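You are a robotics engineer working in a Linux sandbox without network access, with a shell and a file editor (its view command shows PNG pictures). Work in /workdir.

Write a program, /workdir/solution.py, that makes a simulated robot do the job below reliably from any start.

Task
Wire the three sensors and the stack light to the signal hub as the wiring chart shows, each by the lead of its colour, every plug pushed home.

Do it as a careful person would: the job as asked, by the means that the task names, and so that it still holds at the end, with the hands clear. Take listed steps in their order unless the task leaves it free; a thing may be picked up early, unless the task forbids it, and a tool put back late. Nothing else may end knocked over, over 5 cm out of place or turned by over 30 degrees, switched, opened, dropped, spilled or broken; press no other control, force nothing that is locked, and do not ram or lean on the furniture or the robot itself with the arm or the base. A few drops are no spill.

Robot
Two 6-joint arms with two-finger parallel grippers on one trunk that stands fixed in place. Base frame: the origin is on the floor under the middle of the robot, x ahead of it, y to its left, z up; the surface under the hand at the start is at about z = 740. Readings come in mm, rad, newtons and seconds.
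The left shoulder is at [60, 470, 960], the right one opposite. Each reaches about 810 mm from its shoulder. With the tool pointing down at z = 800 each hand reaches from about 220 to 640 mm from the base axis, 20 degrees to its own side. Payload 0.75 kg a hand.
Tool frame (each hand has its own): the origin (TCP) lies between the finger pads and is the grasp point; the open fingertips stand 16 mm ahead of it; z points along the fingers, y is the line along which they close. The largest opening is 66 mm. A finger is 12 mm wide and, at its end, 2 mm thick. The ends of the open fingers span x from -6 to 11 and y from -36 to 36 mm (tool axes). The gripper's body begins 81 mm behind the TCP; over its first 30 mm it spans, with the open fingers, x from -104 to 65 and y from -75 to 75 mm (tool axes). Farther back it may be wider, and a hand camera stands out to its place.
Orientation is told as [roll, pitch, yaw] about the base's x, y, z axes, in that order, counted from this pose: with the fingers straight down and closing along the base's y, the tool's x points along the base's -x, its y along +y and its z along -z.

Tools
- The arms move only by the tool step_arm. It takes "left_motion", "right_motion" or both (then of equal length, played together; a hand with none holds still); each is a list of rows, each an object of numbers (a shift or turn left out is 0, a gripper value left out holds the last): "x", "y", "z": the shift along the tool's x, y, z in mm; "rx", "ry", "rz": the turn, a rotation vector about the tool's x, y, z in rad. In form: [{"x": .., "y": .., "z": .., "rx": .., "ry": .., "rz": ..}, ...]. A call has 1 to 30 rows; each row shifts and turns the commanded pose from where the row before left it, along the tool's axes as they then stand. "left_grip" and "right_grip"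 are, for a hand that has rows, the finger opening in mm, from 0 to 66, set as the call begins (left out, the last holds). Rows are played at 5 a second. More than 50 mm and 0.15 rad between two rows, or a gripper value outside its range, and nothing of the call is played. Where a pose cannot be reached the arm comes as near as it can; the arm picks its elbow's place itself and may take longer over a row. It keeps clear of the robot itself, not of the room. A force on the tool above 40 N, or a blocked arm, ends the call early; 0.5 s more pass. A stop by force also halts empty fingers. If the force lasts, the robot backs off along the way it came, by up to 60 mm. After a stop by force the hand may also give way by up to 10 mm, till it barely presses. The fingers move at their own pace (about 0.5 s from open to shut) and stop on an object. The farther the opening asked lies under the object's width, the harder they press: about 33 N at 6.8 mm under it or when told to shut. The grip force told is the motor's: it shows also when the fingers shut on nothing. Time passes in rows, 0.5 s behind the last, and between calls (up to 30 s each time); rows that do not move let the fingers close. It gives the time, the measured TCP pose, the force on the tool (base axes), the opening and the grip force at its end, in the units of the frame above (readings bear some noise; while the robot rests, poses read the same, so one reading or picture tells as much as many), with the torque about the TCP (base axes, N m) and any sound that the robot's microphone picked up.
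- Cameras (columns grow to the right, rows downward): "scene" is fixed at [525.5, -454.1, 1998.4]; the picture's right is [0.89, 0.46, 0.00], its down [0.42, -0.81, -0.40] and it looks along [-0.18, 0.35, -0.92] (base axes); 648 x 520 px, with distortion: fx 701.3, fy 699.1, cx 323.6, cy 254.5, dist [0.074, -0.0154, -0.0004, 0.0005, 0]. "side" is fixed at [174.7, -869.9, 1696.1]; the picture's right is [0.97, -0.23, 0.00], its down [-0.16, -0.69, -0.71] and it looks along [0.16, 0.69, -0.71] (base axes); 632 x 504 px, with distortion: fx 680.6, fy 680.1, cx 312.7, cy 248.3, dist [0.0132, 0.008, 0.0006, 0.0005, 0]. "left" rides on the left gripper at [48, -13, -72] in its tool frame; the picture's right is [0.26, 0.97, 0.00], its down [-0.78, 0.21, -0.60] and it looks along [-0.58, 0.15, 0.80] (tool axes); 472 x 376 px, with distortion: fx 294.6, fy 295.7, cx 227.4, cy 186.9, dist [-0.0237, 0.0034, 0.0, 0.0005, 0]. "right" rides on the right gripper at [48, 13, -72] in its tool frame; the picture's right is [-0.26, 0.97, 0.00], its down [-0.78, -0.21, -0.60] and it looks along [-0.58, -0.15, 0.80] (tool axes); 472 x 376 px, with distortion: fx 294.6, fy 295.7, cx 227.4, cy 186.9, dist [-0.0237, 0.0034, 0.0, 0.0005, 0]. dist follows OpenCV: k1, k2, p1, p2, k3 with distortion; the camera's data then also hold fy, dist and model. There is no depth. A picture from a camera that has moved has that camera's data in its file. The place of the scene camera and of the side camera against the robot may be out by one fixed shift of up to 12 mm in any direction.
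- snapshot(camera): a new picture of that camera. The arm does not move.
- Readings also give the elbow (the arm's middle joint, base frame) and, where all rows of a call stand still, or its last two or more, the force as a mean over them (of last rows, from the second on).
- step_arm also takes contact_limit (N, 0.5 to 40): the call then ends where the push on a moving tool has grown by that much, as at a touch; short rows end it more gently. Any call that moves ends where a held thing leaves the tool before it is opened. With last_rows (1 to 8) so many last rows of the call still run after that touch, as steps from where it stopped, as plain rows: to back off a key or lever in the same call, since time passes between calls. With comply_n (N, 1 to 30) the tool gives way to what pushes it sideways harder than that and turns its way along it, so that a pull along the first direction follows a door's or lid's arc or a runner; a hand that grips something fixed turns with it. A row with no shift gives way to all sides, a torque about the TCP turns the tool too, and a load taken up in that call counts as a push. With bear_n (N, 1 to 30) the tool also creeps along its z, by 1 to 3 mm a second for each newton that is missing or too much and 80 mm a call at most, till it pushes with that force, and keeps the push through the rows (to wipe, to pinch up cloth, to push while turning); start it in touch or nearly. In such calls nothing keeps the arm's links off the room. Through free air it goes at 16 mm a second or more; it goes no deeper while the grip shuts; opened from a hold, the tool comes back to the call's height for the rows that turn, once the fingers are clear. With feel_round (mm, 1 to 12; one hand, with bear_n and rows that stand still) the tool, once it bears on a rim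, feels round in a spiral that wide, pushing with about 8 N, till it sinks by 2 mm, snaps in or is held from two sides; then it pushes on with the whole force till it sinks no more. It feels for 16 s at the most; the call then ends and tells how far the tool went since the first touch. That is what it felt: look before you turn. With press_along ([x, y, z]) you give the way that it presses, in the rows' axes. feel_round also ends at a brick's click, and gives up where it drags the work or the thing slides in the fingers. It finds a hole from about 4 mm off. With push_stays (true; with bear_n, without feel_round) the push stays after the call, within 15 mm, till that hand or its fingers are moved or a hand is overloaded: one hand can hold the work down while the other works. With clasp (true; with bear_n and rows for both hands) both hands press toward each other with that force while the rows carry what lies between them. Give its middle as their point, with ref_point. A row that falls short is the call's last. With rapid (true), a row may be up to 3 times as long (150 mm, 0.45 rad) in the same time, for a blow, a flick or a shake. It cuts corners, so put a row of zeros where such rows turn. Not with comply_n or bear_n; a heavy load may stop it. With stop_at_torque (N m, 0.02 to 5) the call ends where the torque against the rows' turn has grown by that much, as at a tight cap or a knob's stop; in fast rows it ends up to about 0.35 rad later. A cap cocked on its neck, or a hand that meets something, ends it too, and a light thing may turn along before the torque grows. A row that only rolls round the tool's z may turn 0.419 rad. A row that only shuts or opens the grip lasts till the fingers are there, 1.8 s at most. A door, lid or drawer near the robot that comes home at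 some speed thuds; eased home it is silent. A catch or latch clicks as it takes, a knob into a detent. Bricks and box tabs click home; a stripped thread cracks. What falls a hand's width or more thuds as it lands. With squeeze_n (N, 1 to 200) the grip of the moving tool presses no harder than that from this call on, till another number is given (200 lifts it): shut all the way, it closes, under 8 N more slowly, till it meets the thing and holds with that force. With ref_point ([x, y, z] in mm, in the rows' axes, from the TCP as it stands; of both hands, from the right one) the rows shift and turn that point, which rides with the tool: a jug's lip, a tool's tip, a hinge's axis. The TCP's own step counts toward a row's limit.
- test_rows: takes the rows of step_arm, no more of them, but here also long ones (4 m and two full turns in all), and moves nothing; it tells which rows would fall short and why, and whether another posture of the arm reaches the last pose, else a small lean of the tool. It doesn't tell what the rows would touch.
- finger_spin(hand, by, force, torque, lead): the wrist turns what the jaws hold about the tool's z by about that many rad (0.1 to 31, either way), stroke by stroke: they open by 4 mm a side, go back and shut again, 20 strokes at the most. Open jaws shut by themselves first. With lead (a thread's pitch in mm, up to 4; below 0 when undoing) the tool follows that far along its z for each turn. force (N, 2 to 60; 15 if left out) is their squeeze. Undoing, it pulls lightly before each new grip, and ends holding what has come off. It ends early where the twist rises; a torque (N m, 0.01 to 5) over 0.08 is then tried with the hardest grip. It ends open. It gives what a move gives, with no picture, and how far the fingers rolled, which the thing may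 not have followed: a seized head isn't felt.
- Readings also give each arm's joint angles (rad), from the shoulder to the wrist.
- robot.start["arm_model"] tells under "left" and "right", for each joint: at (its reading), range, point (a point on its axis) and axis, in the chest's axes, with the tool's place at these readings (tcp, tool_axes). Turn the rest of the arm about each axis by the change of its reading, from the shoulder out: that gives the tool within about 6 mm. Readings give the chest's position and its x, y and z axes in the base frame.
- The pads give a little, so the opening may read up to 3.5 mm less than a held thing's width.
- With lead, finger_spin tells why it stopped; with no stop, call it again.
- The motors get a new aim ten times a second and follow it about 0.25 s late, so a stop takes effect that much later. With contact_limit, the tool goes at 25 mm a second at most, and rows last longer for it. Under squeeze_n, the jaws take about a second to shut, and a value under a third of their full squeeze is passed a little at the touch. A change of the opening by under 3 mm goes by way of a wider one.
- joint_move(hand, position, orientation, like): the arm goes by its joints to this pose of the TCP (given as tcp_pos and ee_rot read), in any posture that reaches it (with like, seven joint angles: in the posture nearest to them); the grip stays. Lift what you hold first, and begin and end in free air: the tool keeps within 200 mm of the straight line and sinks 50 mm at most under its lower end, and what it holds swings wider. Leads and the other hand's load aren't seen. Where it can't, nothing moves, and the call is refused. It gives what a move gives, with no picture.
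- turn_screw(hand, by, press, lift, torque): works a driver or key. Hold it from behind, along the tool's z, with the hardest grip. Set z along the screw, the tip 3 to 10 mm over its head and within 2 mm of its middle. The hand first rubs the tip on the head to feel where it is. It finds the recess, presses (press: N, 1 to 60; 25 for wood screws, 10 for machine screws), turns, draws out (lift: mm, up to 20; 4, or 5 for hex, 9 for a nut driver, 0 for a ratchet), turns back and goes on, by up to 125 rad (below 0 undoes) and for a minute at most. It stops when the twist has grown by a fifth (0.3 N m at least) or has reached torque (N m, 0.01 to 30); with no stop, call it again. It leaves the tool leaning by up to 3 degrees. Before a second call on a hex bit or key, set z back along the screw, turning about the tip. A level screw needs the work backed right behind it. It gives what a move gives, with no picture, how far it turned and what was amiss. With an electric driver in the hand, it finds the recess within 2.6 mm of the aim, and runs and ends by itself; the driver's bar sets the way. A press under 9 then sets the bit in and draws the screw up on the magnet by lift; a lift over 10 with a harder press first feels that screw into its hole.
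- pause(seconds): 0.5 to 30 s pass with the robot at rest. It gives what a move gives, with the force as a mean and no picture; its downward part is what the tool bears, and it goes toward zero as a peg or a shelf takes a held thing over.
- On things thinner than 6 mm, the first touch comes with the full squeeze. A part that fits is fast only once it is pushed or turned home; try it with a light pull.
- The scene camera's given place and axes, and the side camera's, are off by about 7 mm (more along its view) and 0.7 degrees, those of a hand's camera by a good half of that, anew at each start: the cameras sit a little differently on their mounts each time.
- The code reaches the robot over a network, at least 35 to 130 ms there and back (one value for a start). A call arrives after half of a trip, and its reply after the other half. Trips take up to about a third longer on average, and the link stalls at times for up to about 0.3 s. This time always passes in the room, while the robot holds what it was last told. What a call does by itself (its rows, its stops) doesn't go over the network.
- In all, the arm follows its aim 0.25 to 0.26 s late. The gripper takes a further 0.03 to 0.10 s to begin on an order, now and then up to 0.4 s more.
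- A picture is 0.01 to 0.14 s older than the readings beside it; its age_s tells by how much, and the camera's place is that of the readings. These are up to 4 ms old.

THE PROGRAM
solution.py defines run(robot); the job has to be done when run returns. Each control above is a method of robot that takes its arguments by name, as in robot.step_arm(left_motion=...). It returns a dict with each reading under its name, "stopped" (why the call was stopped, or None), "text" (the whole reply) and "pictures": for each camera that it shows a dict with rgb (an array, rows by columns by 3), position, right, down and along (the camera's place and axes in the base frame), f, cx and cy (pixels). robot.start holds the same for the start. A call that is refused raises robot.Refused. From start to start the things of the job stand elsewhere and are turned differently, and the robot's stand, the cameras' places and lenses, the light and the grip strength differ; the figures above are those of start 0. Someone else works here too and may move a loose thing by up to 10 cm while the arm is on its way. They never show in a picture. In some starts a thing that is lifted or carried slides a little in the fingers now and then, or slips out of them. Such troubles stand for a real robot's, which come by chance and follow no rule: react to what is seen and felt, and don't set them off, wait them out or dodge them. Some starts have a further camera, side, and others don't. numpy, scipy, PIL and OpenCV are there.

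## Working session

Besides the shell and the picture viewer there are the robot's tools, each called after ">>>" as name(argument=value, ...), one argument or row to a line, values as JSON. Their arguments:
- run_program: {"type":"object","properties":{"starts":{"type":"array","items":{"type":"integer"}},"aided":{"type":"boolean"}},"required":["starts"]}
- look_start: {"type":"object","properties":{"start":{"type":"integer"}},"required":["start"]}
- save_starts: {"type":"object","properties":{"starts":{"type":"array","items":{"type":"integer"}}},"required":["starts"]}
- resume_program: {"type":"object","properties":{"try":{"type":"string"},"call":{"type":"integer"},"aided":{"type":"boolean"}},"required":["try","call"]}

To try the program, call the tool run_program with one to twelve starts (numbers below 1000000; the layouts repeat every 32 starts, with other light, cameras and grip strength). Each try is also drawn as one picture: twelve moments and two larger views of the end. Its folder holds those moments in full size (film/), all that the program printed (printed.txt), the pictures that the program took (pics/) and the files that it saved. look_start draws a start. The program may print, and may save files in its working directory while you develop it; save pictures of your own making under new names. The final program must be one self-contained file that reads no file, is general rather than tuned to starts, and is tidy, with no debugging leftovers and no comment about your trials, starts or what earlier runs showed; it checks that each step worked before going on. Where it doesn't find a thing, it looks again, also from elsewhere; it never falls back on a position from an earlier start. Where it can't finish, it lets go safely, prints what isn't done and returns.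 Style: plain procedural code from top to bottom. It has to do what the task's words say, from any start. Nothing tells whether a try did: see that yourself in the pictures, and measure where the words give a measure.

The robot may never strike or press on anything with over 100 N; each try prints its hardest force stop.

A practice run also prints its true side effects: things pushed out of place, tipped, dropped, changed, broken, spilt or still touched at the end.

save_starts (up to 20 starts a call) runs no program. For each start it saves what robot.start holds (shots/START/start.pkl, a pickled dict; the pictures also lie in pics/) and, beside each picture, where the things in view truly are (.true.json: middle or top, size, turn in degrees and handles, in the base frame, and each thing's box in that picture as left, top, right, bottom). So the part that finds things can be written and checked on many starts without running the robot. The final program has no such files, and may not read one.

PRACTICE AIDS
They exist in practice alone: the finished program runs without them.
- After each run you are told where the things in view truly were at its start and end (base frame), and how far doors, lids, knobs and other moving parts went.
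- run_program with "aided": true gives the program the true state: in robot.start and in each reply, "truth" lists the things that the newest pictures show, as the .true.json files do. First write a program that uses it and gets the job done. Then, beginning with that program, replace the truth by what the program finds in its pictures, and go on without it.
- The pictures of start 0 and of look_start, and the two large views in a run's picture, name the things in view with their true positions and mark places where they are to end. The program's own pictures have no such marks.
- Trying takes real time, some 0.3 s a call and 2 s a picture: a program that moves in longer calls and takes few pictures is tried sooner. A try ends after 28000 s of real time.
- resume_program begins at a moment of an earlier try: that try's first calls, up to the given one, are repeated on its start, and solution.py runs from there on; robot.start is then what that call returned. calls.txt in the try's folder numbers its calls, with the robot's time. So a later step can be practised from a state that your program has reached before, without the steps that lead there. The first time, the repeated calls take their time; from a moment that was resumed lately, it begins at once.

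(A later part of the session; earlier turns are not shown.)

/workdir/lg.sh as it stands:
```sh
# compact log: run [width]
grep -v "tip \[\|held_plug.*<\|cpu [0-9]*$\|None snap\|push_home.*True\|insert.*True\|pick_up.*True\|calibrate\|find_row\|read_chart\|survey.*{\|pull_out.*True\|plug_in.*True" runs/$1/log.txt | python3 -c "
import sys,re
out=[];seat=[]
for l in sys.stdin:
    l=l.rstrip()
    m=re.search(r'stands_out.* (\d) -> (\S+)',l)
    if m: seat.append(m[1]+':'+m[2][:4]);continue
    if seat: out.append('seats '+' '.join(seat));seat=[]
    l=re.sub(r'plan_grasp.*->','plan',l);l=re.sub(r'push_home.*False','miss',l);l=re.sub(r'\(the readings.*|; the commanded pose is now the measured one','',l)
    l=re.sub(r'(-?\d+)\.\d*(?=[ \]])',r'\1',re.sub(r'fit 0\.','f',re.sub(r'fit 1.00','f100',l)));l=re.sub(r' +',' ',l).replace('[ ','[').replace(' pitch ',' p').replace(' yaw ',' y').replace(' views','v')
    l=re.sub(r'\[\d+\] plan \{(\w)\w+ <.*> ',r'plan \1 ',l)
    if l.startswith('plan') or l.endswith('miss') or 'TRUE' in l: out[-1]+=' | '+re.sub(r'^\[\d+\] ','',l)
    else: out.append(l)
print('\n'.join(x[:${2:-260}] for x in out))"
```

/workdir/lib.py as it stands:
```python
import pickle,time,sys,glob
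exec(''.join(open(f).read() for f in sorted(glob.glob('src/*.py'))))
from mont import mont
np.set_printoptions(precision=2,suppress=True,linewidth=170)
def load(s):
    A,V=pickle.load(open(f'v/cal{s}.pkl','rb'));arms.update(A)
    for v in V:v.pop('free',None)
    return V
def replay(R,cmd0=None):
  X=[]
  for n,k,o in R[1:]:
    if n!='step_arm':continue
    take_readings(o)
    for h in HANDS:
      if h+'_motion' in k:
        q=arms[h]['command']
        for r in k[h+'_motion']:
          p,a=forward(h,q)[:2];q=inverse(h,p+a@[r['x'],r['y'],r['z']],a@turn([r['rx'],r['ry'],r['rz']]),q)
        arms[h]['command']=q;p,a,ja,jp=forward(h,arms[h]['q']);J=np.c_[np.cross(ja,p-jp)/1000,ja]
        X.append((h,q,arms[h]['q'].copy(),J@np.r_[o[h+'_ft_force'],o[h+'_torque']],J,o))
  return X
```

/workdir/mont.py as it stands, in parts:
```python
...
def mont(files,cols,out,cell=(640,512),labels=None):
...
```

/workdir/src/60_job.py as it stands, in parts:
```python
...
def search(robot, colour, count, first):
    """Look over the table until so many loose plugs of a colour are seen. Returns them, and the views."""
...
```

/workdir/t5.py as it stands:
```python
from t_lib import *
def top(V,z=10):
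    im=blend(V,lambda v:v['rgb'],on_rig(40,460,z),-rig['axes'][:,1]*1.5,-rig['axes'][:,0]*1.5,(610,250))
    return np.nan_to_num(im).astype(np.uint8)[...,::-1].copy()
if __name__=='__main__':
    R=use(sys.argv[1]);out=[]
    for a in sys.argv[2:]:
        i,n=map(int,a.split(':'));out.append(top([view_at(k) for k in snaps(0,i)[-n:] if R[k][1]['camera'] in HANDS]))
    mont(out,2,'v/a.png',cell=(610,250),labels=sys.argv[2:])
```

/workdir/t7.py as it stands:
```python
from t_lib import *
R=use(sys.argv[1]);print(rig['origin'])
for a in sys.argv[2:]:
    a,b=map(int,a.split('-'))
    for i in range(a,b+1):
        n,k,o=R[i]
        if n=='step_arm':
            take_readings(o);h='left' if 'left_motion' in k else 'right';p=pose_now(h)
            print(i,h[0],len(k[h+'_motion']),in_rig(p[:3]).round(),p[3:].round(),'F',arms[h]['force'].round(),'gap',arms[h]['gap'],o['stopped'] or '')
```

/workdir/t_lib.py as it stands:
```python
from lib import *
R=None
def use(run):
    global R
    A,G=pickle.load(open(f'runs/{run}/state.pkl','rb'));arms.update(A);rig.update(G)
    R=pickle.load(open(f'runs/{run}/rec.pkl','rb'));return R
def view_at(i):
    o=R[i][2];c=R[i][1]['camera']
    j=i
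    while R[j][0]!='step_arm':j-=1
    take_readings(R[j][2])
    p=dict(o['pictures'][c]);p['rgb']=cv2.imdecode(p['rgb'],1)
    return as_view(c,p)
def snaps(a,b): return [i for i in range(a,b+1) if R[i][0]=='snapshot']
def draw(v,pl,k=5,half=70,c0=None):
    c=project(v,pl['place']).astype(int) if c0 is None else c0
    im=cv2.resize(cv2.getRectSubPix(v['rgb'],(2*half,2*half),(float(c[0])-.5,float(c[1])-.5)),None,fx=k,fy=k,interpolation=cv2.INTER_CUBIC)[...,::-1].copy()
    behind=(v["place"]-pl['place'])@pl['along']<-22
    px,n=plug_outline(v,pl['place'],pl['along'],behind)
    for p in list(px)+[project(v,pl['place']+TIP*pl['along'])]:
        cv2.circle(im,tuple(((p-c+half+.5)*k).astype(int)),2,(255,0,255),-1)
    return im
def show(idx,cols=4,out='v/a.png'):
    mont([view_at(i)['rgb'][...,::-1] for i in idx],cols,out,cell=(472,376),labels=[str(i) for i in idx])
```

>>> run_program(
  starts=[528,562,595,628,661,694,733,766],
)

```text
start 528: the program ran to its end; ended at 827 s after 471 calls; force stops 0; side effects: none; picture: runs/018_start528/film.png
truly, at the start (base frame, mm): yellow lead middle [446.0, 128.0, 743.0]; yellow plug middle [334.0, 104.0, 747.0], turned 118.0 degrees; yellow plug middle [364.0, 48.0, 747.0], turned 118.0 degrees; green lead middle [532.0, 364.0, 743.0]; green plug middle [421.0, 336.0, 747.0], turned 120.0 degrees; green plug middle [453.0, 281.0, 747.0], turned 120.0 degrees; red lead middle [495.0, -204.0, 743.0]; red plug middle [385.0, -170.0, 747.0], turned 120.0 degrees; red plug middle [416.0, -226.0, 747.0], turned 120.0 degrees; blue lead middle [538.0, -84.0, 743.0]; blue plug middle [486.0, -63.0, 747.0], turned 89.0 degrees; blue plug middle [485.0, -127.0, 747.0], turned 89.0 degrees
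truly, at the end (base frame, mm): yellow lead middle [442.0, 136.0, 760.0]; yellow plug middle [539.0, 25.0, 785.0], turned -90.0 degrees; yellow plug middle [539.0, 245.0, 785.0], turned -89.0 degrees; green lead middle [463.0, 105.0, 777.0]; green plug middle [539.0, 75.0, 786.0], turned 91.0 degrees; green plug middle [539.0, 165.0, 785.0], turned -90.0 degrees; red lead middle [455.0, -93.0, 774.0]; red plug middle [539.0, -165.0, 785.0], turned -90.0 degrees; red plug middle [539.0, -75.0, 786.0], turned 90.0 degrees; blue lead middle [462.0, -132.0, 779.0]; blue plug middle [539.0, -245.0, 785.0], turned -90.0 degrees; blue plug middle [539.0, -25.0, 785.0], turned -90.0 degrees
All four leads are wired as the chart shows, and all eight plugs are home.
real 879 s {6: 'red', 1: 'green', 0: 'yellow', 7: 'blue', 4: 'blue', 3: 'yellow', 2: 'green', 5: 'red'}

start 562: the program ran to its end; ended at 894 s after 492 calls; force stops 1, the hardest at 40 N; side effects: none; picture: runs/018_start562/film.png
truly, at the start (base frame, mm): yellow lead middle [373.0, 175.0, 744.0]; yellow plug middle [281.0, 252.0, 747.0], turned 66.0 degrees; yellow plug middle [262.0, 185.0, 747.0], turned 67.0 degrees; green lead middle [432.0, 351.0, 743.0]; green plug middle [359.0, 400.0, 747.0], turned 88.0 degrees; green plug middle [357.0, 336.0, 747.0], turned 88.0 degrees; red lead middle [437.0, -123.0, 743.0]; red plug middle [387.0, -70.0, 747.0], turned 86.0 degrees; red plug middle [383.0, -134.0, 747.0], turned 86.0 degrees; blue lead middle [368.0, 62.0, 744.0]; blue plug middle [261.0, 22.0, 747.0], turned 126.0 degrees; blue plug middle [299.0, -30.0, 747.0], turned 127.0 degrees; wiring chart middle [682.0, 59.0, 873.0], turned -100.0 degrees
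truly, at the end (base frame, mm): yellow lead middle [362.0, 213.0, 765.0]; yellow plug middle [439.0, 125.0, 785.0], turned -90.0 degrees; yellow plug middle [439.0, 345.0, 785.0], turned -89.0 degrees; green lead middle [371.0, 239.0, 774.0]; green plug middle [439.0, 175.0, 784.0], turned 90.0 degrees; green plug middle [439.0, 265.0, 785.0], turned -90.0 degrees; red lead middle [369.0, -8.0, 758.0]; red plug middle [439.0, -65.0, 785.0], turned 90.0 degrees; red plug middle [439.0, 25.0, 785.0], turned 90.0 degrees; blue lead middle [352.0, -34.0, 761.0]; blue plug middle [439.0, 75.0, 786.0], turned -92.0 degrees; blue plug middle [439.0, -145.0, 785.0], turned 90.0 degrees; knurled clamp ring middle [505.0, -440.0, 756.0], turned 90.0 degrees
All four leads are wired as the chart shows, and all eight plugs are home.
real 1056 s {6: 'red', 1: 'green', 0: 'yellow', 7: 'blue', 4: 'blue', 3: 'yellow', 2: 'green', 5: 'red'}

start 595: the program ran to its end; ended at 886 s after 515 calls; force stops 0; side effects: none; picture: runs/018_start595/film.png
truly, at the start (base frame, mm): yellow lead middle [338.0, 131.0, 743.0]; yellow plug middle [219.0, 147.0, 747.0], turned 117.0 degrees; yellow plug middle [248.0, 90.0, 747.0], turned 117.0 degrees; green lead middle [389.0, 255.0, 743.0]; green plug middle [320.0, 268.0, 747.0], turned 123.0 degrees; green plug middle [354.0, 214.0, 747.0], turned 123.0 degrees; red lead middle [379.0, -234.0, 743.0]; red plug middle [316.0, -186.0, 747.0], turned 76.0 degrees; red plug middle [300.0, -248.0, 747.0], turned 76.0 degrees; blue lead middle [356.0, -87.0, 743.0]; blue plug middle [278.0, -58.0, 747.0], turned 69.0 degrees; blue plug middle [256.0, -117.0, 747.0], turned 69.0 degrees; wiring chart middle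 [625.0, -137.0, 873.0], turned -97.0 degrees
truly, at the end (base frame, mm): yellow lead middle [292.0, 115.0, 788.0]; yellow plug middle [389.0, 25.0, 785.0], turned -91.0 degrees; yellow plug middle [389.0, 245.0, 785.0], turned -89.0 degrees; green lead middle [322.0, 142.0, 788.0]; green plug middle [389.0, 165.0, 785.0], turned -90.0 degrees; green plug middle [389.0, 75.0, 786.0], turned -90.0 degrees; red lead middle [333.0, -105.0, 767.0]; red plug middle [389.0, -75.0, 785.0], turned -90.0 degrees; red plug middle [389.0, -165.0, 785.0], turned -90.0 degrees; blue lead middle [301.0, -157.0, 768.0]; blue plug middle [389.0, -245.0, 785.0], turned -91.0 degrees; blue plug middle [389.0, -25.0, 785.0], turned 90.0 degrees; red wiping cloth middle [330.0, 648.0, 756.0], its own corners [[222.0, 686.0, 742.0], [222.0, 614.0, 741.0], [429.0, 564.0, 761.0], [328.0, 723.0, 748.0]], 35% lying open; knurled clamp ring middle [455.0, -540.0, 756.0], turned 90.0 degrees
All four leads are wired as the chart shows, and all eight plugs are home.
real 914 s {6: 'red', 1: 'green', 7: 'blue', 4: 'blue', 0: 'yellow', 3: 'yellow', 2: 'green', 5: 'red'}

start 628: the program ran to its end; ended at 772 s after 431 calls; force stops 0; side effects: none; picture: runs/018_start628/film.png
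truly, at the start (base frame, mm): yellow lead middle [479.0, 89.0, 743.0]; yellow plug middle [411.0, 128.0, 747.0], turned 93.0 degrees; yellow plug middle [414.0, 64.0, 747.0], turned 93.0 degrees; green lead middle [478.0, 243.0, 744.0]; green plug middle [430.0, 259.0, 747.0], turned 54.0 degrees; green plug middle [393.0, 207.0, 747.0], turned 54.0 degrees; red lead middle [486.0, -242.0, 743.0]; red plug middle [404.0, -230.0, 747.0], turned 111.0 degrees; red plug middle [427.0, -289.0, 747.0], turned 111.0 degrees; blue lead middle [473.0, -77.0, 744.0]; blue plug middle [401.0, -58.0, 747.0], turned 116.0 degrees; blue plug middle [428.0, -116.0, 747.0], turned 116.0 degrees
truly, at the end (base frame, mm): yellow lead middle [412.0, 131.0, 757.0]; yellow plug middle [489.0, 25.0, 786.0], turned -90.0 degrees; yellow plug middle [489.0, 245.0, 785.0], turned -89.0 degrees; green lead middle [426.0, 84.0, 772.0]; green plug middle [489.0, 75.0, 785.0], turned 90.0 degrees; green plug middle [489.0, 165.0, 785.0], turned -89.0 degrees; red lead middle [422.0, -138.0, 781.0]; red plug middle [489.0, -165.0, 785.0], turned -90.0 degrees; red plug middle [489.0, -75.0, 786.0], turned 90.0 degrees; blue lead middle [414.0, -130.0, 766.0]; blue plug middle [489.0, -245.0, 785.0], turned -91.0 degrees; blue plug middle [489.0, -25.0, 785.0], turned -90.0 degrees; red wiping cloth middle [430.0, 648.0, 756.0], its own corners [[322.0, 686.0, 742.0], [322.0, 614.0, 741.0], [529.0, 564.0, 761.0], [428.0, 723.0, 748.0]], 35% lying open
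All four leads are wired as the chart shows, and all eight plugs are home.
real 816 s {6: 'red', 1: 'green', 0: 'yellow', 7: 'blue', 4: 'blue', 3: 'yellow', 2: 'green', 5: 'red'}

start 661: the program ran to its end; ended at 2140 s after 1295 calls; force stops 0; side effects: none; picture: runs/018_start661/film.png
truly, at the start (base frame, mm): yellow lead middle [439.0, 103.0, 743.0]; yellow plug middle [325.0, 100.0, 747.0], turned 108.0 degrees; yellow plug middle [344.0, 39.0, 747.0], turned 108.0 degrees; green lead middle [447.0, 346.0, 743.0]; green plug middle [341.0, 301.0, 747.0], turned 129.0 degrees; green plug middle [381.0, 252.0, 747.0], turned 129.0 degrees; red lead middle [493.0, -174.0, 788.0]; red plug middle [418.0, -178.0, 747.0], turned 90.0 degrees; red plug middle [417.0, -242.0, 747.0], turned 90.0 degrees; blue lead middle [420.0, -167.0, 743.0]; blue plug middle [337.0, -88.0, 747.0], turned 62.0 degrees; blue plug middle [308.0, -145.0, 747.0], turned 62.0 degrees
truly, at the end (base frame, mm): yellow lead middle [387.0, 134.0, 766.0]; yellow plug middle [489.0, 25.0, 785.0], turned -90.0 degrees; yellow plug middle [489.0, 245.0, 785.0], turned -89.0 degrees; green lead middle [382.0, 124.0, 761.0]; green plug middle [489.0, 75.0, 785.0], turned -90.0 degrees; green plug middle [489.0, 165.0, 785.0], turned -90.0 degrees; red lead middle [413.0, -144.0, 760.0]; red plug middle [489.0, -165.0, 785.0], turned -90.0 degrees; red plug middle [489.0, -75.0, 784.0], turned -95.0 degrees; blue lead middle [390.0, -131.0, 758.0]; blue plug middle [489.0, -245.0, 784.0], turned -90.0 degrees; blue plug middle [489.0, -25.0, 785.0], turned -90.0 degrees; red wiping cloth middle [430.0, 648.0, 756.0], its own corners [[322.0, 686.0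, 742.0], [322.0, 614.0, 741.0], [529.0, 564.0, 761.0], [428.0, 723.0, 748.0]], 35% lying open
All four leads are wired as the chart shows, and all eight plugs are home.
real 1944 s {1: 'green', 0: 'yellow', 7: 'blue', 4: 'blue', 3: 'yellow', 2: 'green', 6: 'red', 5: 'red'}

start 694: the program ran to its end; ended at 741 s after 432 calls; force stops 0; side effects: none; picture: runs/018_start694/film.png
truly, at the start (base frame, mm): yellow lead middle [374.0, 33.0, 743.0]; yellow plug middle [276.0, 93.0, 747.0], turned 75.0 degrees; yellow plug middle [260.0, 31.0, 747.0], turned 75.0 degrees; green lead middle [412.0, 209.0, 743.0]; green plug middle [311.0, 236.0, 747.0], turned 123.0 degrees; green plug middle [346.0, 182.0, 747.0], turned 123.0 degrees; red lead middle [411.0, -292.0, 749.0]; red plug middle [326.0, -282.0, 748.0], turned 108.0 degrees; red plug middle [347.0, -342.0, 747.0], turned 109.0 degrees; blue lead middle [356.0, -207.0, 744.0]; blue plug middle [245.0, -177.0, 747.0], turned 91.0 degrees; blue plug middle [246.0, -241.0, 747.0], turned 91.0 degrees; wiring chart middle [657.0, -41.0, 873.0], turned -90.0 degrees
truly, at the end (base frame, mm): yellow lead middle [338.0, 89.0, 759.0]; yellow plug middle [439.0, -25.0, 784.0], turned -90.0 degrees; yellow plug middle [439.0, 195.0, 785.0], turned -90.0 degrees; green lead middle [392.0, 51.0, 796.0]; green plug middle [439.0, 25.0, 785.0], turned 90.0 degrees; green plug middle [439.0, 115.0, 785.0], turned -90.0 degrees; red lead middle [361.0, -202.0, 781.0]; red plug middle [439.0, -215.0, 785.0], turned -90.0 degrees; red plug middle [439.0, -125.0, 786.0], turned 85.0 degrees; blue lead middle [364.0, -191.0, 779.0]; blue plug middle [439.0, -295.0, 785.0], turned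 -90.0 degrees; blue plug middle [439.0, -76.0, 785.0], turned 93.0 degrees; red wiping cloth middle [379.0, 598.0, 756.0], its own corners [[272.0, 636.0, 742.0], [271.0, 564.0, 741.0], [479.0, 514.0, 761.0], [378.0, 673.0, 748.0]], 35% lying open; knurled clamp ring middle [505.0, -590.0, 756.0], turned 90.0 degrees
All four leads are wired as the chart shows, and all eight plugs are home.
real 817 s {6: 'red', 1: 'green', 0: 'yellow', 7: 'blue', 4: 'blue', 3: 'yellow', 2: 'green', 5: 'red'}

start 733: the program ran to its end; ended at 817 s after 455 calls; force stops 0; side effects: none; picture: runs/018_start733/film.png
truly, at the start (base frame, mm): yellow lead middle [510.0, 154.0, 800.0]; yellow plug middle [425.0, 144.0, 747.0], turned 105.0 degrees; yellow plug middle [442.0, 82.0, 747.0], turned 105.0 degrees; green lead middle [487.0, 272.0, 743.0]; green plug middle [416.0, 336.0, 747.0], turned 101.0 degrees; green plug middle [428.0, 273.0, 747.0], turned 101.0 degrees; red lead middle [460.0, -212.0, 743.0]; red plug middle [359.0, -188.0, 747.0], turned 128.0 degrees; red plug middle [398.0, -238.0, 747.0], turned 128.0 degrees; blue lead middle [413.0, -42.0, 743.0]; blue plug middle [299.0, -46.0, 747.0], turned 108.0 degrees; blue plug middle [319.0, -107.0, 747.0], turned 108.0 degrees
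truly, at the end (base frame, mm): yellow lead middle [387.0, 131.0, 764.0]; yellow plug middle [489.0, 245.0, 785.0], turned -88.0 degrees; yellow plug middle [489.0, 25.0, 786.0], turned 89.0 degrees; green lead middle [427.0, 157.0, 778.0]; green plug middle [489.0, 165.0, 785.0], turned -90.0 degrees; green plug middle [489.0, 75.0, 786.0], turned -90.0 degrees; red lead middle [406.0, -131.0, 777.0]; red plug middle [489.0, -165.0, 785.0], turned -91.0 degrees; red plug middle [489.0, -75.0, 786.0], turned 89.0 degrees; blue lead middle [393.0, -128.0, 761.0]; blue plug middle [489.0, -245.0, 785.0], turned -90.0 degrees; blue plug middle [489.0, -25.0, 785.0], turned -90.0 degrees; red wiping cloth middle [429.0, 648.0, 756.0], its own corners [[321.0, 686.0, 742.0], [321.0, 614.0, 741.0], [529.0, 564.0, 761.0], [428.0, 723.0, 748.0]], 35% lying open
All four leads are wired as the chart shows, and all eight plugs are home.
real 896 s {6: 'red', 1: 'green', 0: 'yellow', 7: 'blue', 4: 'blue', 3: 'yellow', 2: 'green', 5: 'red'}

start 766: the program ran to its end; ended at 733 s after 423 calls; force stops 0; side effects: none; picture: runs/018_start766/film.png
truly, at the start (base frame, mm): yellow lead middle [518.0, 105.0, 743.0]; yellow plug middle [422.0, 148.0, 747.0], turned 115.0 degrees; yellow plug middle [449.0, 90.0, 747.0], turned 115.0 degrees; green lead middle [533.0, 343.0, 743.0]; green plug middle [427.0, 301.0, 747.0], turned 128.0 degrees; green plug middle [465.0, 250.0, 747.0], turned 128.0 degrees; red lead middle [548.0, -359.0, 743.0]; red plug middle [475.0, -271.0, 747.0], turned 56.0 degrees; red plug middle [439.0, -324.0, 747.0], turned 56.0 degrees; blue lead middle [499.0, -118.0, 743.0]; blue plug middle [404.0, -100.0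, 747.0], turned 79.0 degrees; blue plug middle [392.0, -162.0, 747.0], turned 79.0 degrees
truly, at the end (base frame, mm): yellow lead middle [446.0, 151.0, 763.0]; yellow plug middle [539.0, 25.0, 785.0], turned -90.0 degrees; yellow plug middle [539.0, 245.0, 785.0], turned -89.0 degrees; green lead middle [448.0, 112.0, 765.0]; green plug middle [539.0, 165.0, 784.0], turned -90.0 degrees; green plug middle [539.0, 75.0, 785.0], turned -90.0 degrees; red lead middle [445.0, -121.0, 768.0]; red plug middle [539.0, -75.0, 786.0], turned -90.0 degrees; red plug middle [539.0, -165.0, 785.0], turned -90.0 degrees; blue lead middle [458.0, -166.0, 764.0]; blue plug middle [539.0, -245.0, 785.0], turned -90.0 degrees; blue plug middle [539.0, -25.0, 785.0], turned 90.0 degrees; red wiping cloth middle [479.0, 648.0, 756.0], its own corners [[371.0, 686.0, 742.0], [371.0, 614.0, 741.0], [579.0, 564.0, 761.0], [478.0, 723.0, 748.0]], 35% lying open
All four leads are wired as the chart shows, and all eight plugs are home.
real 751 s {6: 'red', 1: 'green', 0: 'yellow', 7: 'blue', 4: 'blue', 3: 'yellow', 2: 'green', 5: 'red'}
```

```bash
cd /workdir; sh lg.sh 018_start562 200; echo; sh lg.sh 018_start661 220; echo; sh lg.sh 018_start595 200
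```

```text
[101] search red 2 right -> [[<[-62 -170 8] y176 p1 f94>, <[-67 -234 9] y176 p1 f92>], 6v] | plan r y175 tilt -18 r0 cost 33.8}
[113] insert right red 6 -> False
[113] travel right [337 -63 756 0 -10 0 ] -> False
[116] put_down right 6 -> None
[140] search red 2 right -> [[<[-52 -163 8] y40 p3 f100>, <[-59 -360 10 ] y-69 p-1 f71>], 12v] | plan r y39 tilt 17 r0 cost 1.7} | miss
[191] search green 2 left -> [[<[-91 300 7] y178 p1 f95>, <[-93 236 8] y178 p1 f94>], 6v] | plan l y-174 tilt 9 r0 cost 4.1}
[231] search yellow 2 left -> [[<[-169 149 9] y156 p2 f100>, <[-189 82 10] y156 p2 f98>], 6v] | plan l y-203 tilt 17 r0 cost 0.0}
[272] search blue 2 right -> [[<[-199 -71 8] y-106 p0 f100>, <[-162 -63 9] y-62 p2 f99>], 6v] | plan r y-61 tilt 10 r0 cost 1.8} | miss
[321] search blue 1 right -> [[<[-182 81 7] y118 p-4 f100>], 6v] | plan l y110 tilt 3 r0 cost 10.1}
[361] search yellow 1 left -> [[<[-108 -65 7] y-94 p0 f100>], 6v] | plan l y-94 tilt 15 r0 cost 0.0}
[399] search green 1 left -> [[<[-92 282 7] y37 p-1 f100>], 6v] | plan l y37 tilt 14 r0 cost 0.0}
[405] !! stopped in row 1 (left hand): the force on the tool passed its limit at 40 N 
[436] search red 1 right -> [[<[-251 -208 11 ] y-152 p2 f100>], 6v] | plan r y208 tilt 31 r0 cost 5.8}
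seats 1:0.76 0:0.10 3:-0.5 2:0.15 6:-0.5 7:-0.0 4:-0.9 5:-2.6
[492] rss 359 cpu 85.088731892

[101] search red 2 right -> [[<[-82 -177 8 ] y180 p1 f96>, <[-82 -241 8] y-180 p1 f95>], 6v] | plan r y179 tilt 8 r0 cost 7.0} | miss
[152] search green 2 left -> [[<[-160 304 7] y-141 p-0 f98>, <[-119 254 7] y-141 p-0 f98>], 6v] | plan l y-140 tilt 14 r0 cost 0.0}
[191] search yellow 2 left -> [[<[-155 40 7] y-162 p0 f100>, <[-175 101 8] y-162 p0 f99>], 6v] | plan l y-161 tilt 15 r0 cost 0.0}
[231] search blue 2 right -> [[<[-162 -90 7] y153 p-1 f99>, <[-192 -147 7] y153 p-1 f98>], 6v] | plan r y152 tilt 14 r0 cost 0.0}
[271] search blue 1 right -> [[<[-128 -29 8] y61 p0 f100>], 6v] | plan r y60 tilt 15 r0 cost 0.0}
[308] search yellow 1 left -> [[<[-243 35 9 ] y-94 p-0 f100>], 6v] | plan l y-93 tilt 14 r0 cost 0.0} | miss
[354] search green 1 left -> [[<[-106 184 7] y-30 p0 f100>], 6v] | plan l y-30 tilt 15 r0 cost 0.0}
[391] search red 1 right -> [[<[64 -395 8] y27 p-1 f100>], 6v]
[391] plan None
[399] !! None pop
[418] replug 6 -> None
[467] search red 1 right -> [[], 24v]
[467] plan None
[476] !! None pop
[496] replug 6 -> None
[545] search red 1 right -> [[], 24v]
[545] plan None
[555] !! None pop
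[574] replug 6 -> None
[623] search red 1 right -> [[], 24v]
[623] plan None
[633] !! None pop
[653] replug 6 -> None
[702] search red 1 right -> [[], 24v]
[702] plan None
[712] !! None pop
[732] replug 6 -> None
[781] search red 1 right -> [[], 24v]
[781] plan None
[791] !! None pop
[812] replug 6 -> None
[812] plug_in red 5 -> False
seats 1:-0.2 0:0.12 3:-0.4 2:-1.3 7:0.31 4:-1.1 6:-0.2
[887] search red 1 right -> [[], 24v]
[887] plan None
[898] !! None pop
[917] replug 6 -> None
[966] search red 1 right -> [[], 24v]
[966] plan None
[976] !! None pop
[995] replug 6 -> None
[1044] search red 1 right -> [[], 24v]
[1044] plan None
[1054] !! None pop
[1074] replug 6 -> None
[1123] search red 1 right -> [[], 24v]
[1123] plan None
[1133] !! None pop
[1152] replug 6 -> None
[1201] search red 1 right -> [[], 24v]
[1201] plan None
[1211] !! None pop
[1231] replug 6 -> None
[1243] search red 1 right -> [[<[-134 -234 11] y-136 p-9 f100>], 6v] | plan r y-122 tilt 5 r0 cost 4.7}
seats 1:0.06 0:0.13 3:-0.2 2:-0.7 7:0.51 4:-1.9 6:-0.1 5:-0.8
[1295] rss 371 cpu 118.277079557

[101] search red 2 right -> [[<[-84 -187 8] y165 p0 f97>, <[-100 -249 9 ] y165 p1 f96>], 6v] | plan r y178 tilt 8 r0 cost 10.4}
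[141] search green 2 left -> [[<[-81 270 7] y-148 p1 f96>, <[-46 217 7] y-148 p1 f94>], 6v] | plan l y-147 tilt 9 r0 cost 5.8}
[179] search yellow 2 left -> [[<[-181 148 8] y-153 p2 f99>, <[-152 92 8] y-154 p2 f99>], 6v] | plan l y-153 tilt 17 r0 cost 0.0}
[219] search blue 2 right -> [[<[-121 -59 8] y159 p-0 f97>, <[-145 -118 7] y159 p4 f84>], 6v] | plan r y158 tilt 14 r0 cost 0.0}
[259] search blue 1 right -> [[<[-137 -100 17] y151 p-23 f100>], 6v] | plan r y150 tilt -7 r0 cost 0.2}
[297] search yellow 1 left -> [[<[-80 129 29 ] y-142 p-53 f92>], 6v] | plan l y-135 tilt -31 r0 cost 15.1}
[305] close_on yellow {left <[-80 129 29 ] y-142 p-53 f92> y-135 tilt -31 r0 cost 15.1} -> False
[305] pick_up yellow {left <[-80 129 29 ] y-142 p-53 f92> y-135 tilt -31 r0 cost 15.1} -> False
[317] search yellow 1 left -> [[<[-20 130 13] y154 p9 f85>], 6v]
[317] plan None
[326] !! None pop
[346] replug 0 -> None
[358] search yellow 1 left -> [[<[-141 76 8] y-63 p2 f100>], 6v] | plan l y-62 tilt 10 r-10 cost 8.1}
[395] search green 1 left -> [[<[-118 274 7] y86 p-0 f97>], 6v] | plan l y85 tilt 14 r0 cost 0.0}
[403] close_on green {left <[-118 274 7] y86 p-0 f97> y85 tilt 14 r0 cost 0.0} -> False
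[403] pick_up green {left <[-118 274 7] y86 p-0 f97> y85 tilt 14 r0 cost 0.0} -> False
[415] search green 1 left -> [[<[-117 274 7] y86 p-1 f98>], 6v] | plan l y86 tilt 7 r0 cost 9.6}
[454] search red 1 right -> [[<[-85 -212 8] y-28 p-0 f100>], 6v] | plan r y-27 tilt 14 r0 cost 0.0} | miss
seats 1:0.16 0:-0.1 3:-1.2 2:-0.7 6:-0.4 7:-0.5 4:-0.4 5:-0.4
[515] rss 448 cpu 81.402991881
```

View /workdir/runs/018_start661/film.png

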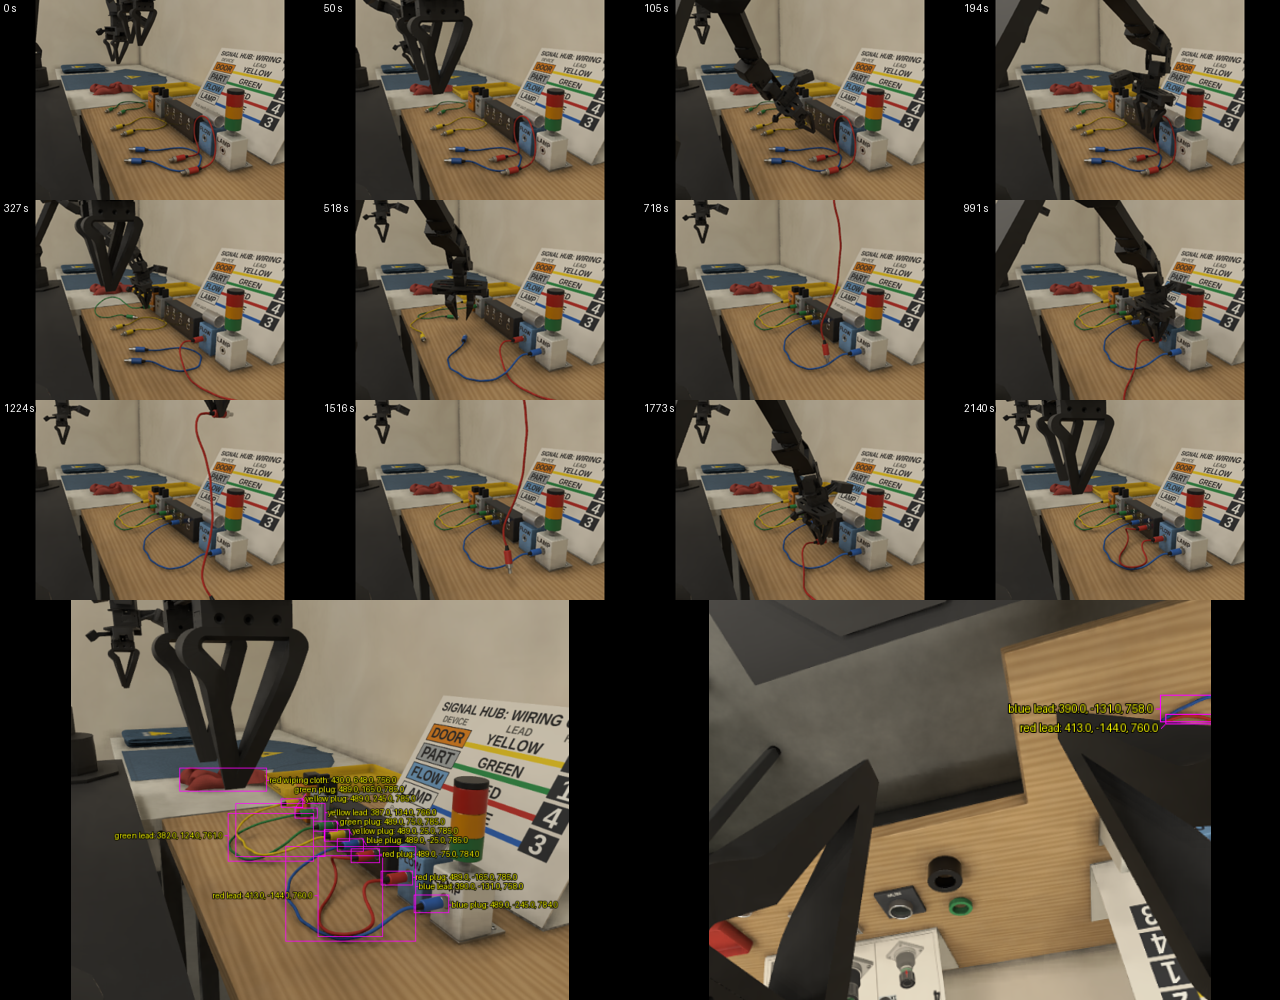

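```bash
cd /workdir && python3 t7.py 018_start562 400-410; python3 t7.py 018_start661 107-116 397-406 474-483 1209-1218; python3 t7.py 018_start595 396-404; python3 t5.py 018_start661 101:6 391:6 467:24 545:24 623:24 1201:24
```

```text
[453.44 102.66 734.93]
400 l 11 [-111.  273.   98.] [37. 14.  0.] F [ 1. -0.  3.] gap 25.4 
402 l 8 [-100.  278.   44.] [38. 14.  0.] F [-4.  1.  3.] gap 25.4 
404 l 5 [-94. 281.  18.] [37. 14. -0.] F [-9. -0. 11.] gap 25.9 
405 l 5 [-95. 283.  18.] [37. 14.  1.] F [-0.  1.  5.] gap 13.7 stopped in row 1 (left hand): the force on the tool passed its limit at 40 N (the readings are from after the stop); the commanded pose is now the measured one
406 l 3 [-95. 282.  42.] [37. 14. -0.] F [ 5. -2. -5.] gap 13.7 
408 l 23 [-73.  82.  49.] [ 0. 12.  1.] F [ 1. -1.  2.] gap 13.7 
410 l 10 [-58.  81.  54.] [ 1. 13.  1.] F [-6.  4.  1.] gap 13.7 
[507.27   3.01 739.92]
107 r 5 [ -80. -177.   19.] [180.   8.  -0.] F [1. 1. 3.] gap 26.1 
108 r 5 [ -80. -177.   19.] [180.   9.  -0.] F [1. 1. 6.] gap 13.9 
109 r 3 [ -81. -178.   40.] [180.   9.   0.] F [-1. -0. -5.] gap 13.9 
111 r 23 [-184. -231.  388.] [144.  15.  -0.] F [ 0. -0. -5.] gap 13.9 
112 r 30 [ -65. -239.  384.] [28. 15.  0.] F [6. 3. 3.] gap 13.9 
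113 r 20 [ -85. -270.  230.] [ 0. 15.  0.] F [0. 0. 2.] gap 13.9 
114 r 16 [ -70. -164.   57.] [1. 8. 0.] F [0. 0. 3.] gap 13.9 
116 r 8 [ -55. -164.   56.] [ 1.  8. -0.] F [-7. -4.  1.] gap 13.9 
397 r 5 [ -23. -164.   57.] [ 1. 15.  0.] F [-8. -7.  2.] gap 13.4 
398 r 2 [ -23. -165.   56.] [ 1. 15.  0.] F [14.  9. -6.] gap 13.4 
399 r 2 [ -34. -164.   56.] [ 1. 15. -0.] F [ 7.  6. -3.] gap 13.4 
400 r 6 [ -63. -165.   55.] [ 1. 15. -0.] F [ 7.  6. -4.] gap 13.4 
401 r 24 [ -40. -227.  446.] [ 0. 21.  5.] F [-9. -5. -9.] gap 13.4 
402 r 16 [ -65. -225.  229.] [ 0. 15.  0.] F [2. 1. 2.] gap 13.4 
403 r 14 [ -70. -163.   56.] [ 1. 14. -0.] F [1. 2. 3.] gap 13.4 
405 r 8 [ -57. -163.   57.] [ 1. 13. -0.] F [-5. -4.  1.] gap 13.4 
406 r 6 [ -50. -165.   57.] [ 1. 13.  0.] F [-5. -4.  2.] gap 13.4 
474 r 5 [ -22. -164.   56.] [ 0. 15.  0.] F [-8. -7.  3.] gap 13.8 
475 r 2 [ -22. -165.   56.] [ 0. 16.  0.] F [15.  7. -1.] gap 13.8 
476 r 2 [ -33. -165.   55.] [ 0. 15.  0.] F [6. 4. 1.] gap 13.8 
477 r 2 [ -41. -159.   53.] [ 1. 15. -0.] F [ 2.  2. -1.] gap 13.8 
478 r 5 [ -66. -165.   48.] [-0. 15. -0.] F [ 6.  6. -4.] gap 13.8 
479 r 26 [ -68. -287.  471.] [ 1. 15.  1.] F [-8. -4. -9.] gap 13.8 
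480 r 17 [ -94. -284.  231.] [ 1. 15. -0.] F [1. 0. 3.] gap 13.8 
481 r 17 [ -70. -163.   55.] [ 1. 14. -0.] F [1. 1. 3.] gap 13.8 
483 r 9 [ -57. -162.   59.] [ 0. 11.  0.] F [-6. -6.  0.] gap 13.8 
1209 r 5 [ -20. -164.   56.] [ 1. 15.  0.] F [3. 3. 2.] gap 14.0 
1210 r 2 [ -21. -165.   55.] [ 1. 16.  0.] F [14.  7.  1.] gap 14.0 
1211 r 2 [ -35. -163.   53.] [ 1. 16.  0.] F [ 4.  3. -1.] gap 13.6 
1212 r 5 [ -65. -166.   46.] [ 1. 15. -1.] F [6. 5. 1.] gap 13.6 
1213 r 24 [ -41. -227.  447.] [ 0. 21.  5.] F [-2. -1. -2.] gap 13.6 
1214 r 16 [ -65. -225.  232.] [ 1. 15.  0.] F [0. 0. 2.] gap 13.6 
1215 r 15 [ -70. -163.   55.] [ 1. 15.  0.] F [1. 1. 2.] gap 13.6 
1217 r 9 [ -59. -164.   56.] [ 1. 12. -0.] F [-6. -5.  0.] gap 13.6 
1218 r 7 [ -48. -165.   57.] [ 1. 12. -0.] F [-6. -4.  0.] gap 13.6 
[403.29  -2.36 738.27]
396 l 17 [-119.  249.   95.] [86. 15. -0.] F [-0. -2.  2.] gap 25.6 
398 l 8 [-117.  264.   43.] [86. 15. -0.] F [ 1. -1.  3.] gap 25.6 
400 l 4 [-117.  262.   28.] [87. 15. -0.] F [ 1. -2.  3.] gap 25.6 
401 l 5 [-116.  261.   31.] [87. 15. -1.] F [ 0. -1. 14.] gap 0.4 
402 l 3 [-116.  261.   31.] [87. 15. -1.] F [-1.  1.  0.] gap 26.1 
403 l 5 [-116.  251.   65.] [87. 14. -1.] F [ 0.  1. -5.] gap 26.1 
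404 l 18 [-231.  302.  242.] [-1. -8. -1.] F [ 1. -0. -5.] gap 65.8 
```

View /workdir/v/a.png

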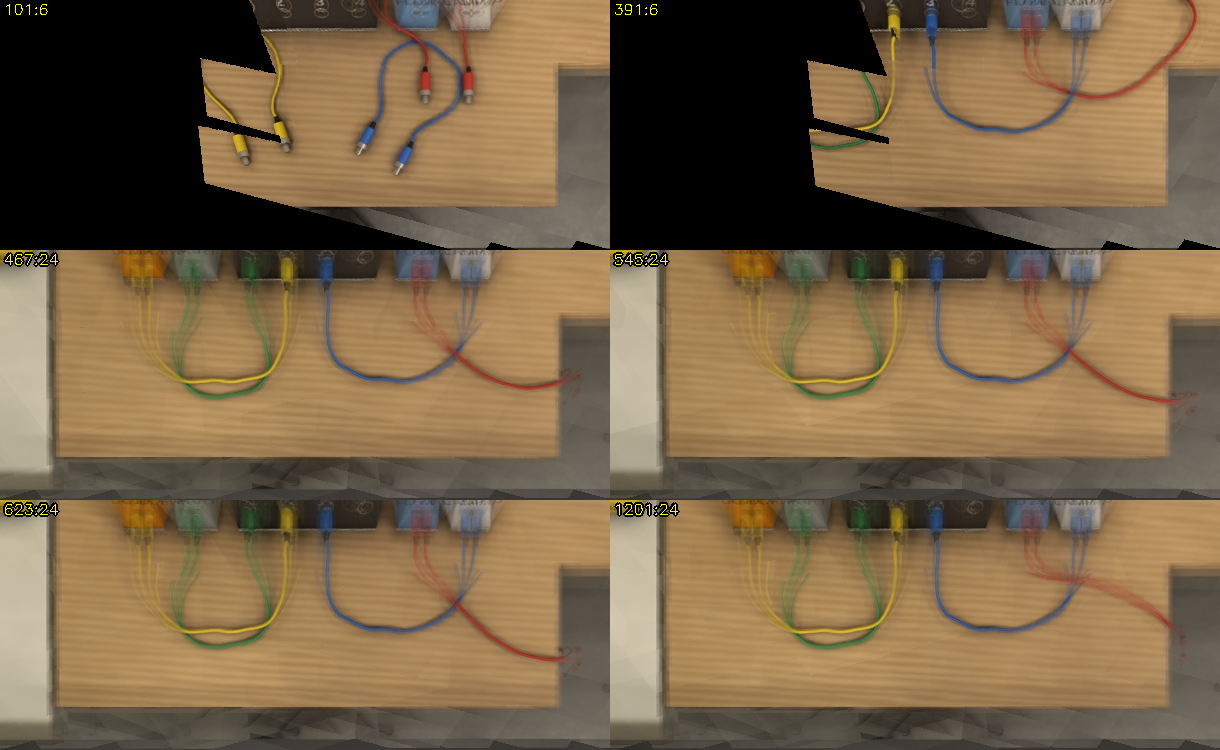

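```bash
cd /workdir && cat > t_free.py <<'E'
import sys,re,glob
out={}
for r in sorted(sum((glob.glob(f'runs/{p}*') for p in sys.argv[1:]),[])):
    seen=set()
    for l in open(r+'/log.txt'):
        m=re.search(r'search +(\w+) 1 \w+ -> (.*)',l)
        if m and m[1] not in seen:
            seen.add(m[1]);p=re.search(r'<\[ *(\S+) +(\S+) +(\S+?) *\] yaw (\S+) pitch (\S+)',m[2])
            out.setdefault(m[1],[]).append('(%d,%d y%s%s)'%(float(p[1]),float(p[2]),p[4],' p'+p[5] if abs(float(p[5]))>8 else '') if p else 'NONE:'+r[-3:])
for c,v in out.items():print(c,' '.join(v))
E
python3 t_free.py 016 017 018; grep -n "^\[40[0-5]\]" runs/018_start562/log.txt | cut -c1-200; python3 - <<'E'
import pickle
R=pickle.load(open('/workdir/runs/018_start562/rec.pkl','rb'))
for i in (404,405): print(R[i][2]['text'][:700],'\n')
E
```

```text
blue (-116,-63 y65) NONE:t10 (-163,-116 y63) (-250,0 y107) (-125,-143 y42) (-160,-143 y84) (-149,-125 y67) (-122,-120 y58) (-117,-32 y59) (-163,-34 y71) (-134,-120 y58) (-41,-79 y74) (-161,-151 y119) (-203,-37 y90) (-228,-233 y-134) (-106,-93 y65) (-80,-115 y49) (-182,81 y118) (-137,-100 y151 p-23) (-153,-147 y71) (-128,-29 y61) (-157,-294 y-63) (-147,-56 y59) (-157,-88 y153 p-18)
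yellow (-199,149 y-88) (-125,126 y-75 p-14) (-155,82 y-71) (-141,48 y-60) (-129,95 y-60) (-145,125 y-51) (-137,155 y-41) (-152,100 y-33) (-143,100 y-87) (-178,41 y-109) (-93,102 y-64 p-16) (-114,115 y-42) (-180,51 y-74) (-210,24 y-94) NONE:432 (-155,74 y-75) (-170,11 y-88) (-108,-65 y-94) (-80,129 y-142 p-53) (-90,126 y-43) (-243,35 y-94) (-131,93 y-47) (-153,-1 y-58 p-9) (-117,83 y-49)
green (-132,269 y62) (-151,294 y97) (-143,300 y74) (-137,364 y66) NONE:rt5 (-153,316 y87) (-89,356 y69) (-151,320 y95) (-158,293 y125) (-114,171 y92) (-133,290 y55) (-143,296 y82) (-238,310 y111) (-122,222 y78) (-49,82 y-17) (-193,256 y125) (-155,294 y84) (-92,282 y37) (-118,274 y86) (-182,242 y149) (-106,184 y-30) (-107,304 y64) (-91,283 y66) (-117,361 y61)
red NONE:rt1 (-138,-283 y-59) (-196,-197 y-145) (-107,-296 y-70) (-127,-354 y-84) (-195,-320 y-108) NONE:rt7 (-132,-304 y-87) (-69,-237 y-75) (-124,-295 y-86) (-109,-308 y-71) (-191,-317 y-129) (-97,-231 y-86) (-105,-263 y-62) NONE:432 (-177,-355 y-85) (-160,-224 y-107) (-251,-208 y-152) (-85,-212 y-28) (-150,-352 y-109) (64,-395 y27) (-196,-136 y-157 p-9) (-186,-283 y-129) (-163,-356 y-77)
169:[405]    !! stopped in row 1 (left hand): the force on the tool passed its limit at 40 N (the readings are from after the stop); the commanded pose is now the measured one None
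t: 751.7
left_tcp_pos: [358.0, 383.3, 757.2]
left_ee_rot: [-0.021, -0.232, 0.677]
left_ft_force: [-9.0, -0.1, 11.0]
left_mean force: [-7.8, 0.22, 9.44]
left_torque: [0.15, 0.29, 0.02]
left_finger_gap: 25.9
left_grip_force: 1.6
left_joint angles: [0.408, 0.339, 0.0, 2.365, -0.574, 0.365, 1.613]
left_elbow: [203.2, 409.9, 1220.1]
right_tcp_pos: [191.9, -437.1, 1031.6]
right_ee_rot: [-0.004, -0.003, -0.037]
right_ft_force: [-0.3, -0.3, 0.2]
right_mean force: [0.12, 0.06, -0.05]
right_torque: [0.0, -0.02, -0.06]
right_finger_gap: 65.7
right_grip_force: 0.1
right_joint angles: [0.25, -0.763, 0.0, 2.29, -0.003, 1.613, 0.286]
right_elbow: [-100.4, -511.5, 1216.8]
left joints allow a turn about the  

t: 752.6
left_tcp_pos: [356.7, 385.5, 757.1]
left_ee_rot: [-0.007, -0.234, 0.67]
left_ft_force: [-0.3, 0.7, 4.9]
left_mean force: [-11.38, 0.85, 14.13]
left_torque: [-0.07, -0.02, -0.07]
left_finger_gap: 13.7
left_grip_force: 29.6
left_joint angles: [0.407, 0.339, 0.0, 2.367, -0.576, 0.375, 1.607]
left_elbow: [203.2, 409.9, 1220.1]
right_tcp_pos: [191.9, -437.1, 1031.6]
right_ee_rot: [-0.004, -0.003, -0.037]
right_ft_force: [0.3, 0.1, -0.1]
right_mean force: [0.19, -0.07, 0.15]
right_torque: [0.0, 0.0, -0.01]
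right_finger_gap: 65.7
right_grip_force: 0.0
right_joint angles: [0.25, -0.763, 0.0, 2.29, -0.003, 1.613, 0.286]
right_elbow: [-100.4, -511.5, 1216.8]
left joints allow a turn about the 
```

```bash
cd /workdir && cat > t13.py <<'E'
from t_lib import *
ims=[];lab=[]
for a in sys.argv[1:]:
    r,idx=a.split(':');R=use(r)
    for i in map(int,idx.split(',')):
        ims.append(view_at(i)['rgb'][...,::-1]);lab.append(r[9:]+':'+str(i))
mont(ims,3,'v/b.png',cell=(472,376),labels=lab)
E
python3 t13.py 018_start562:401,403,407 018_start595:397,399,419
```

```text
(no output)
```

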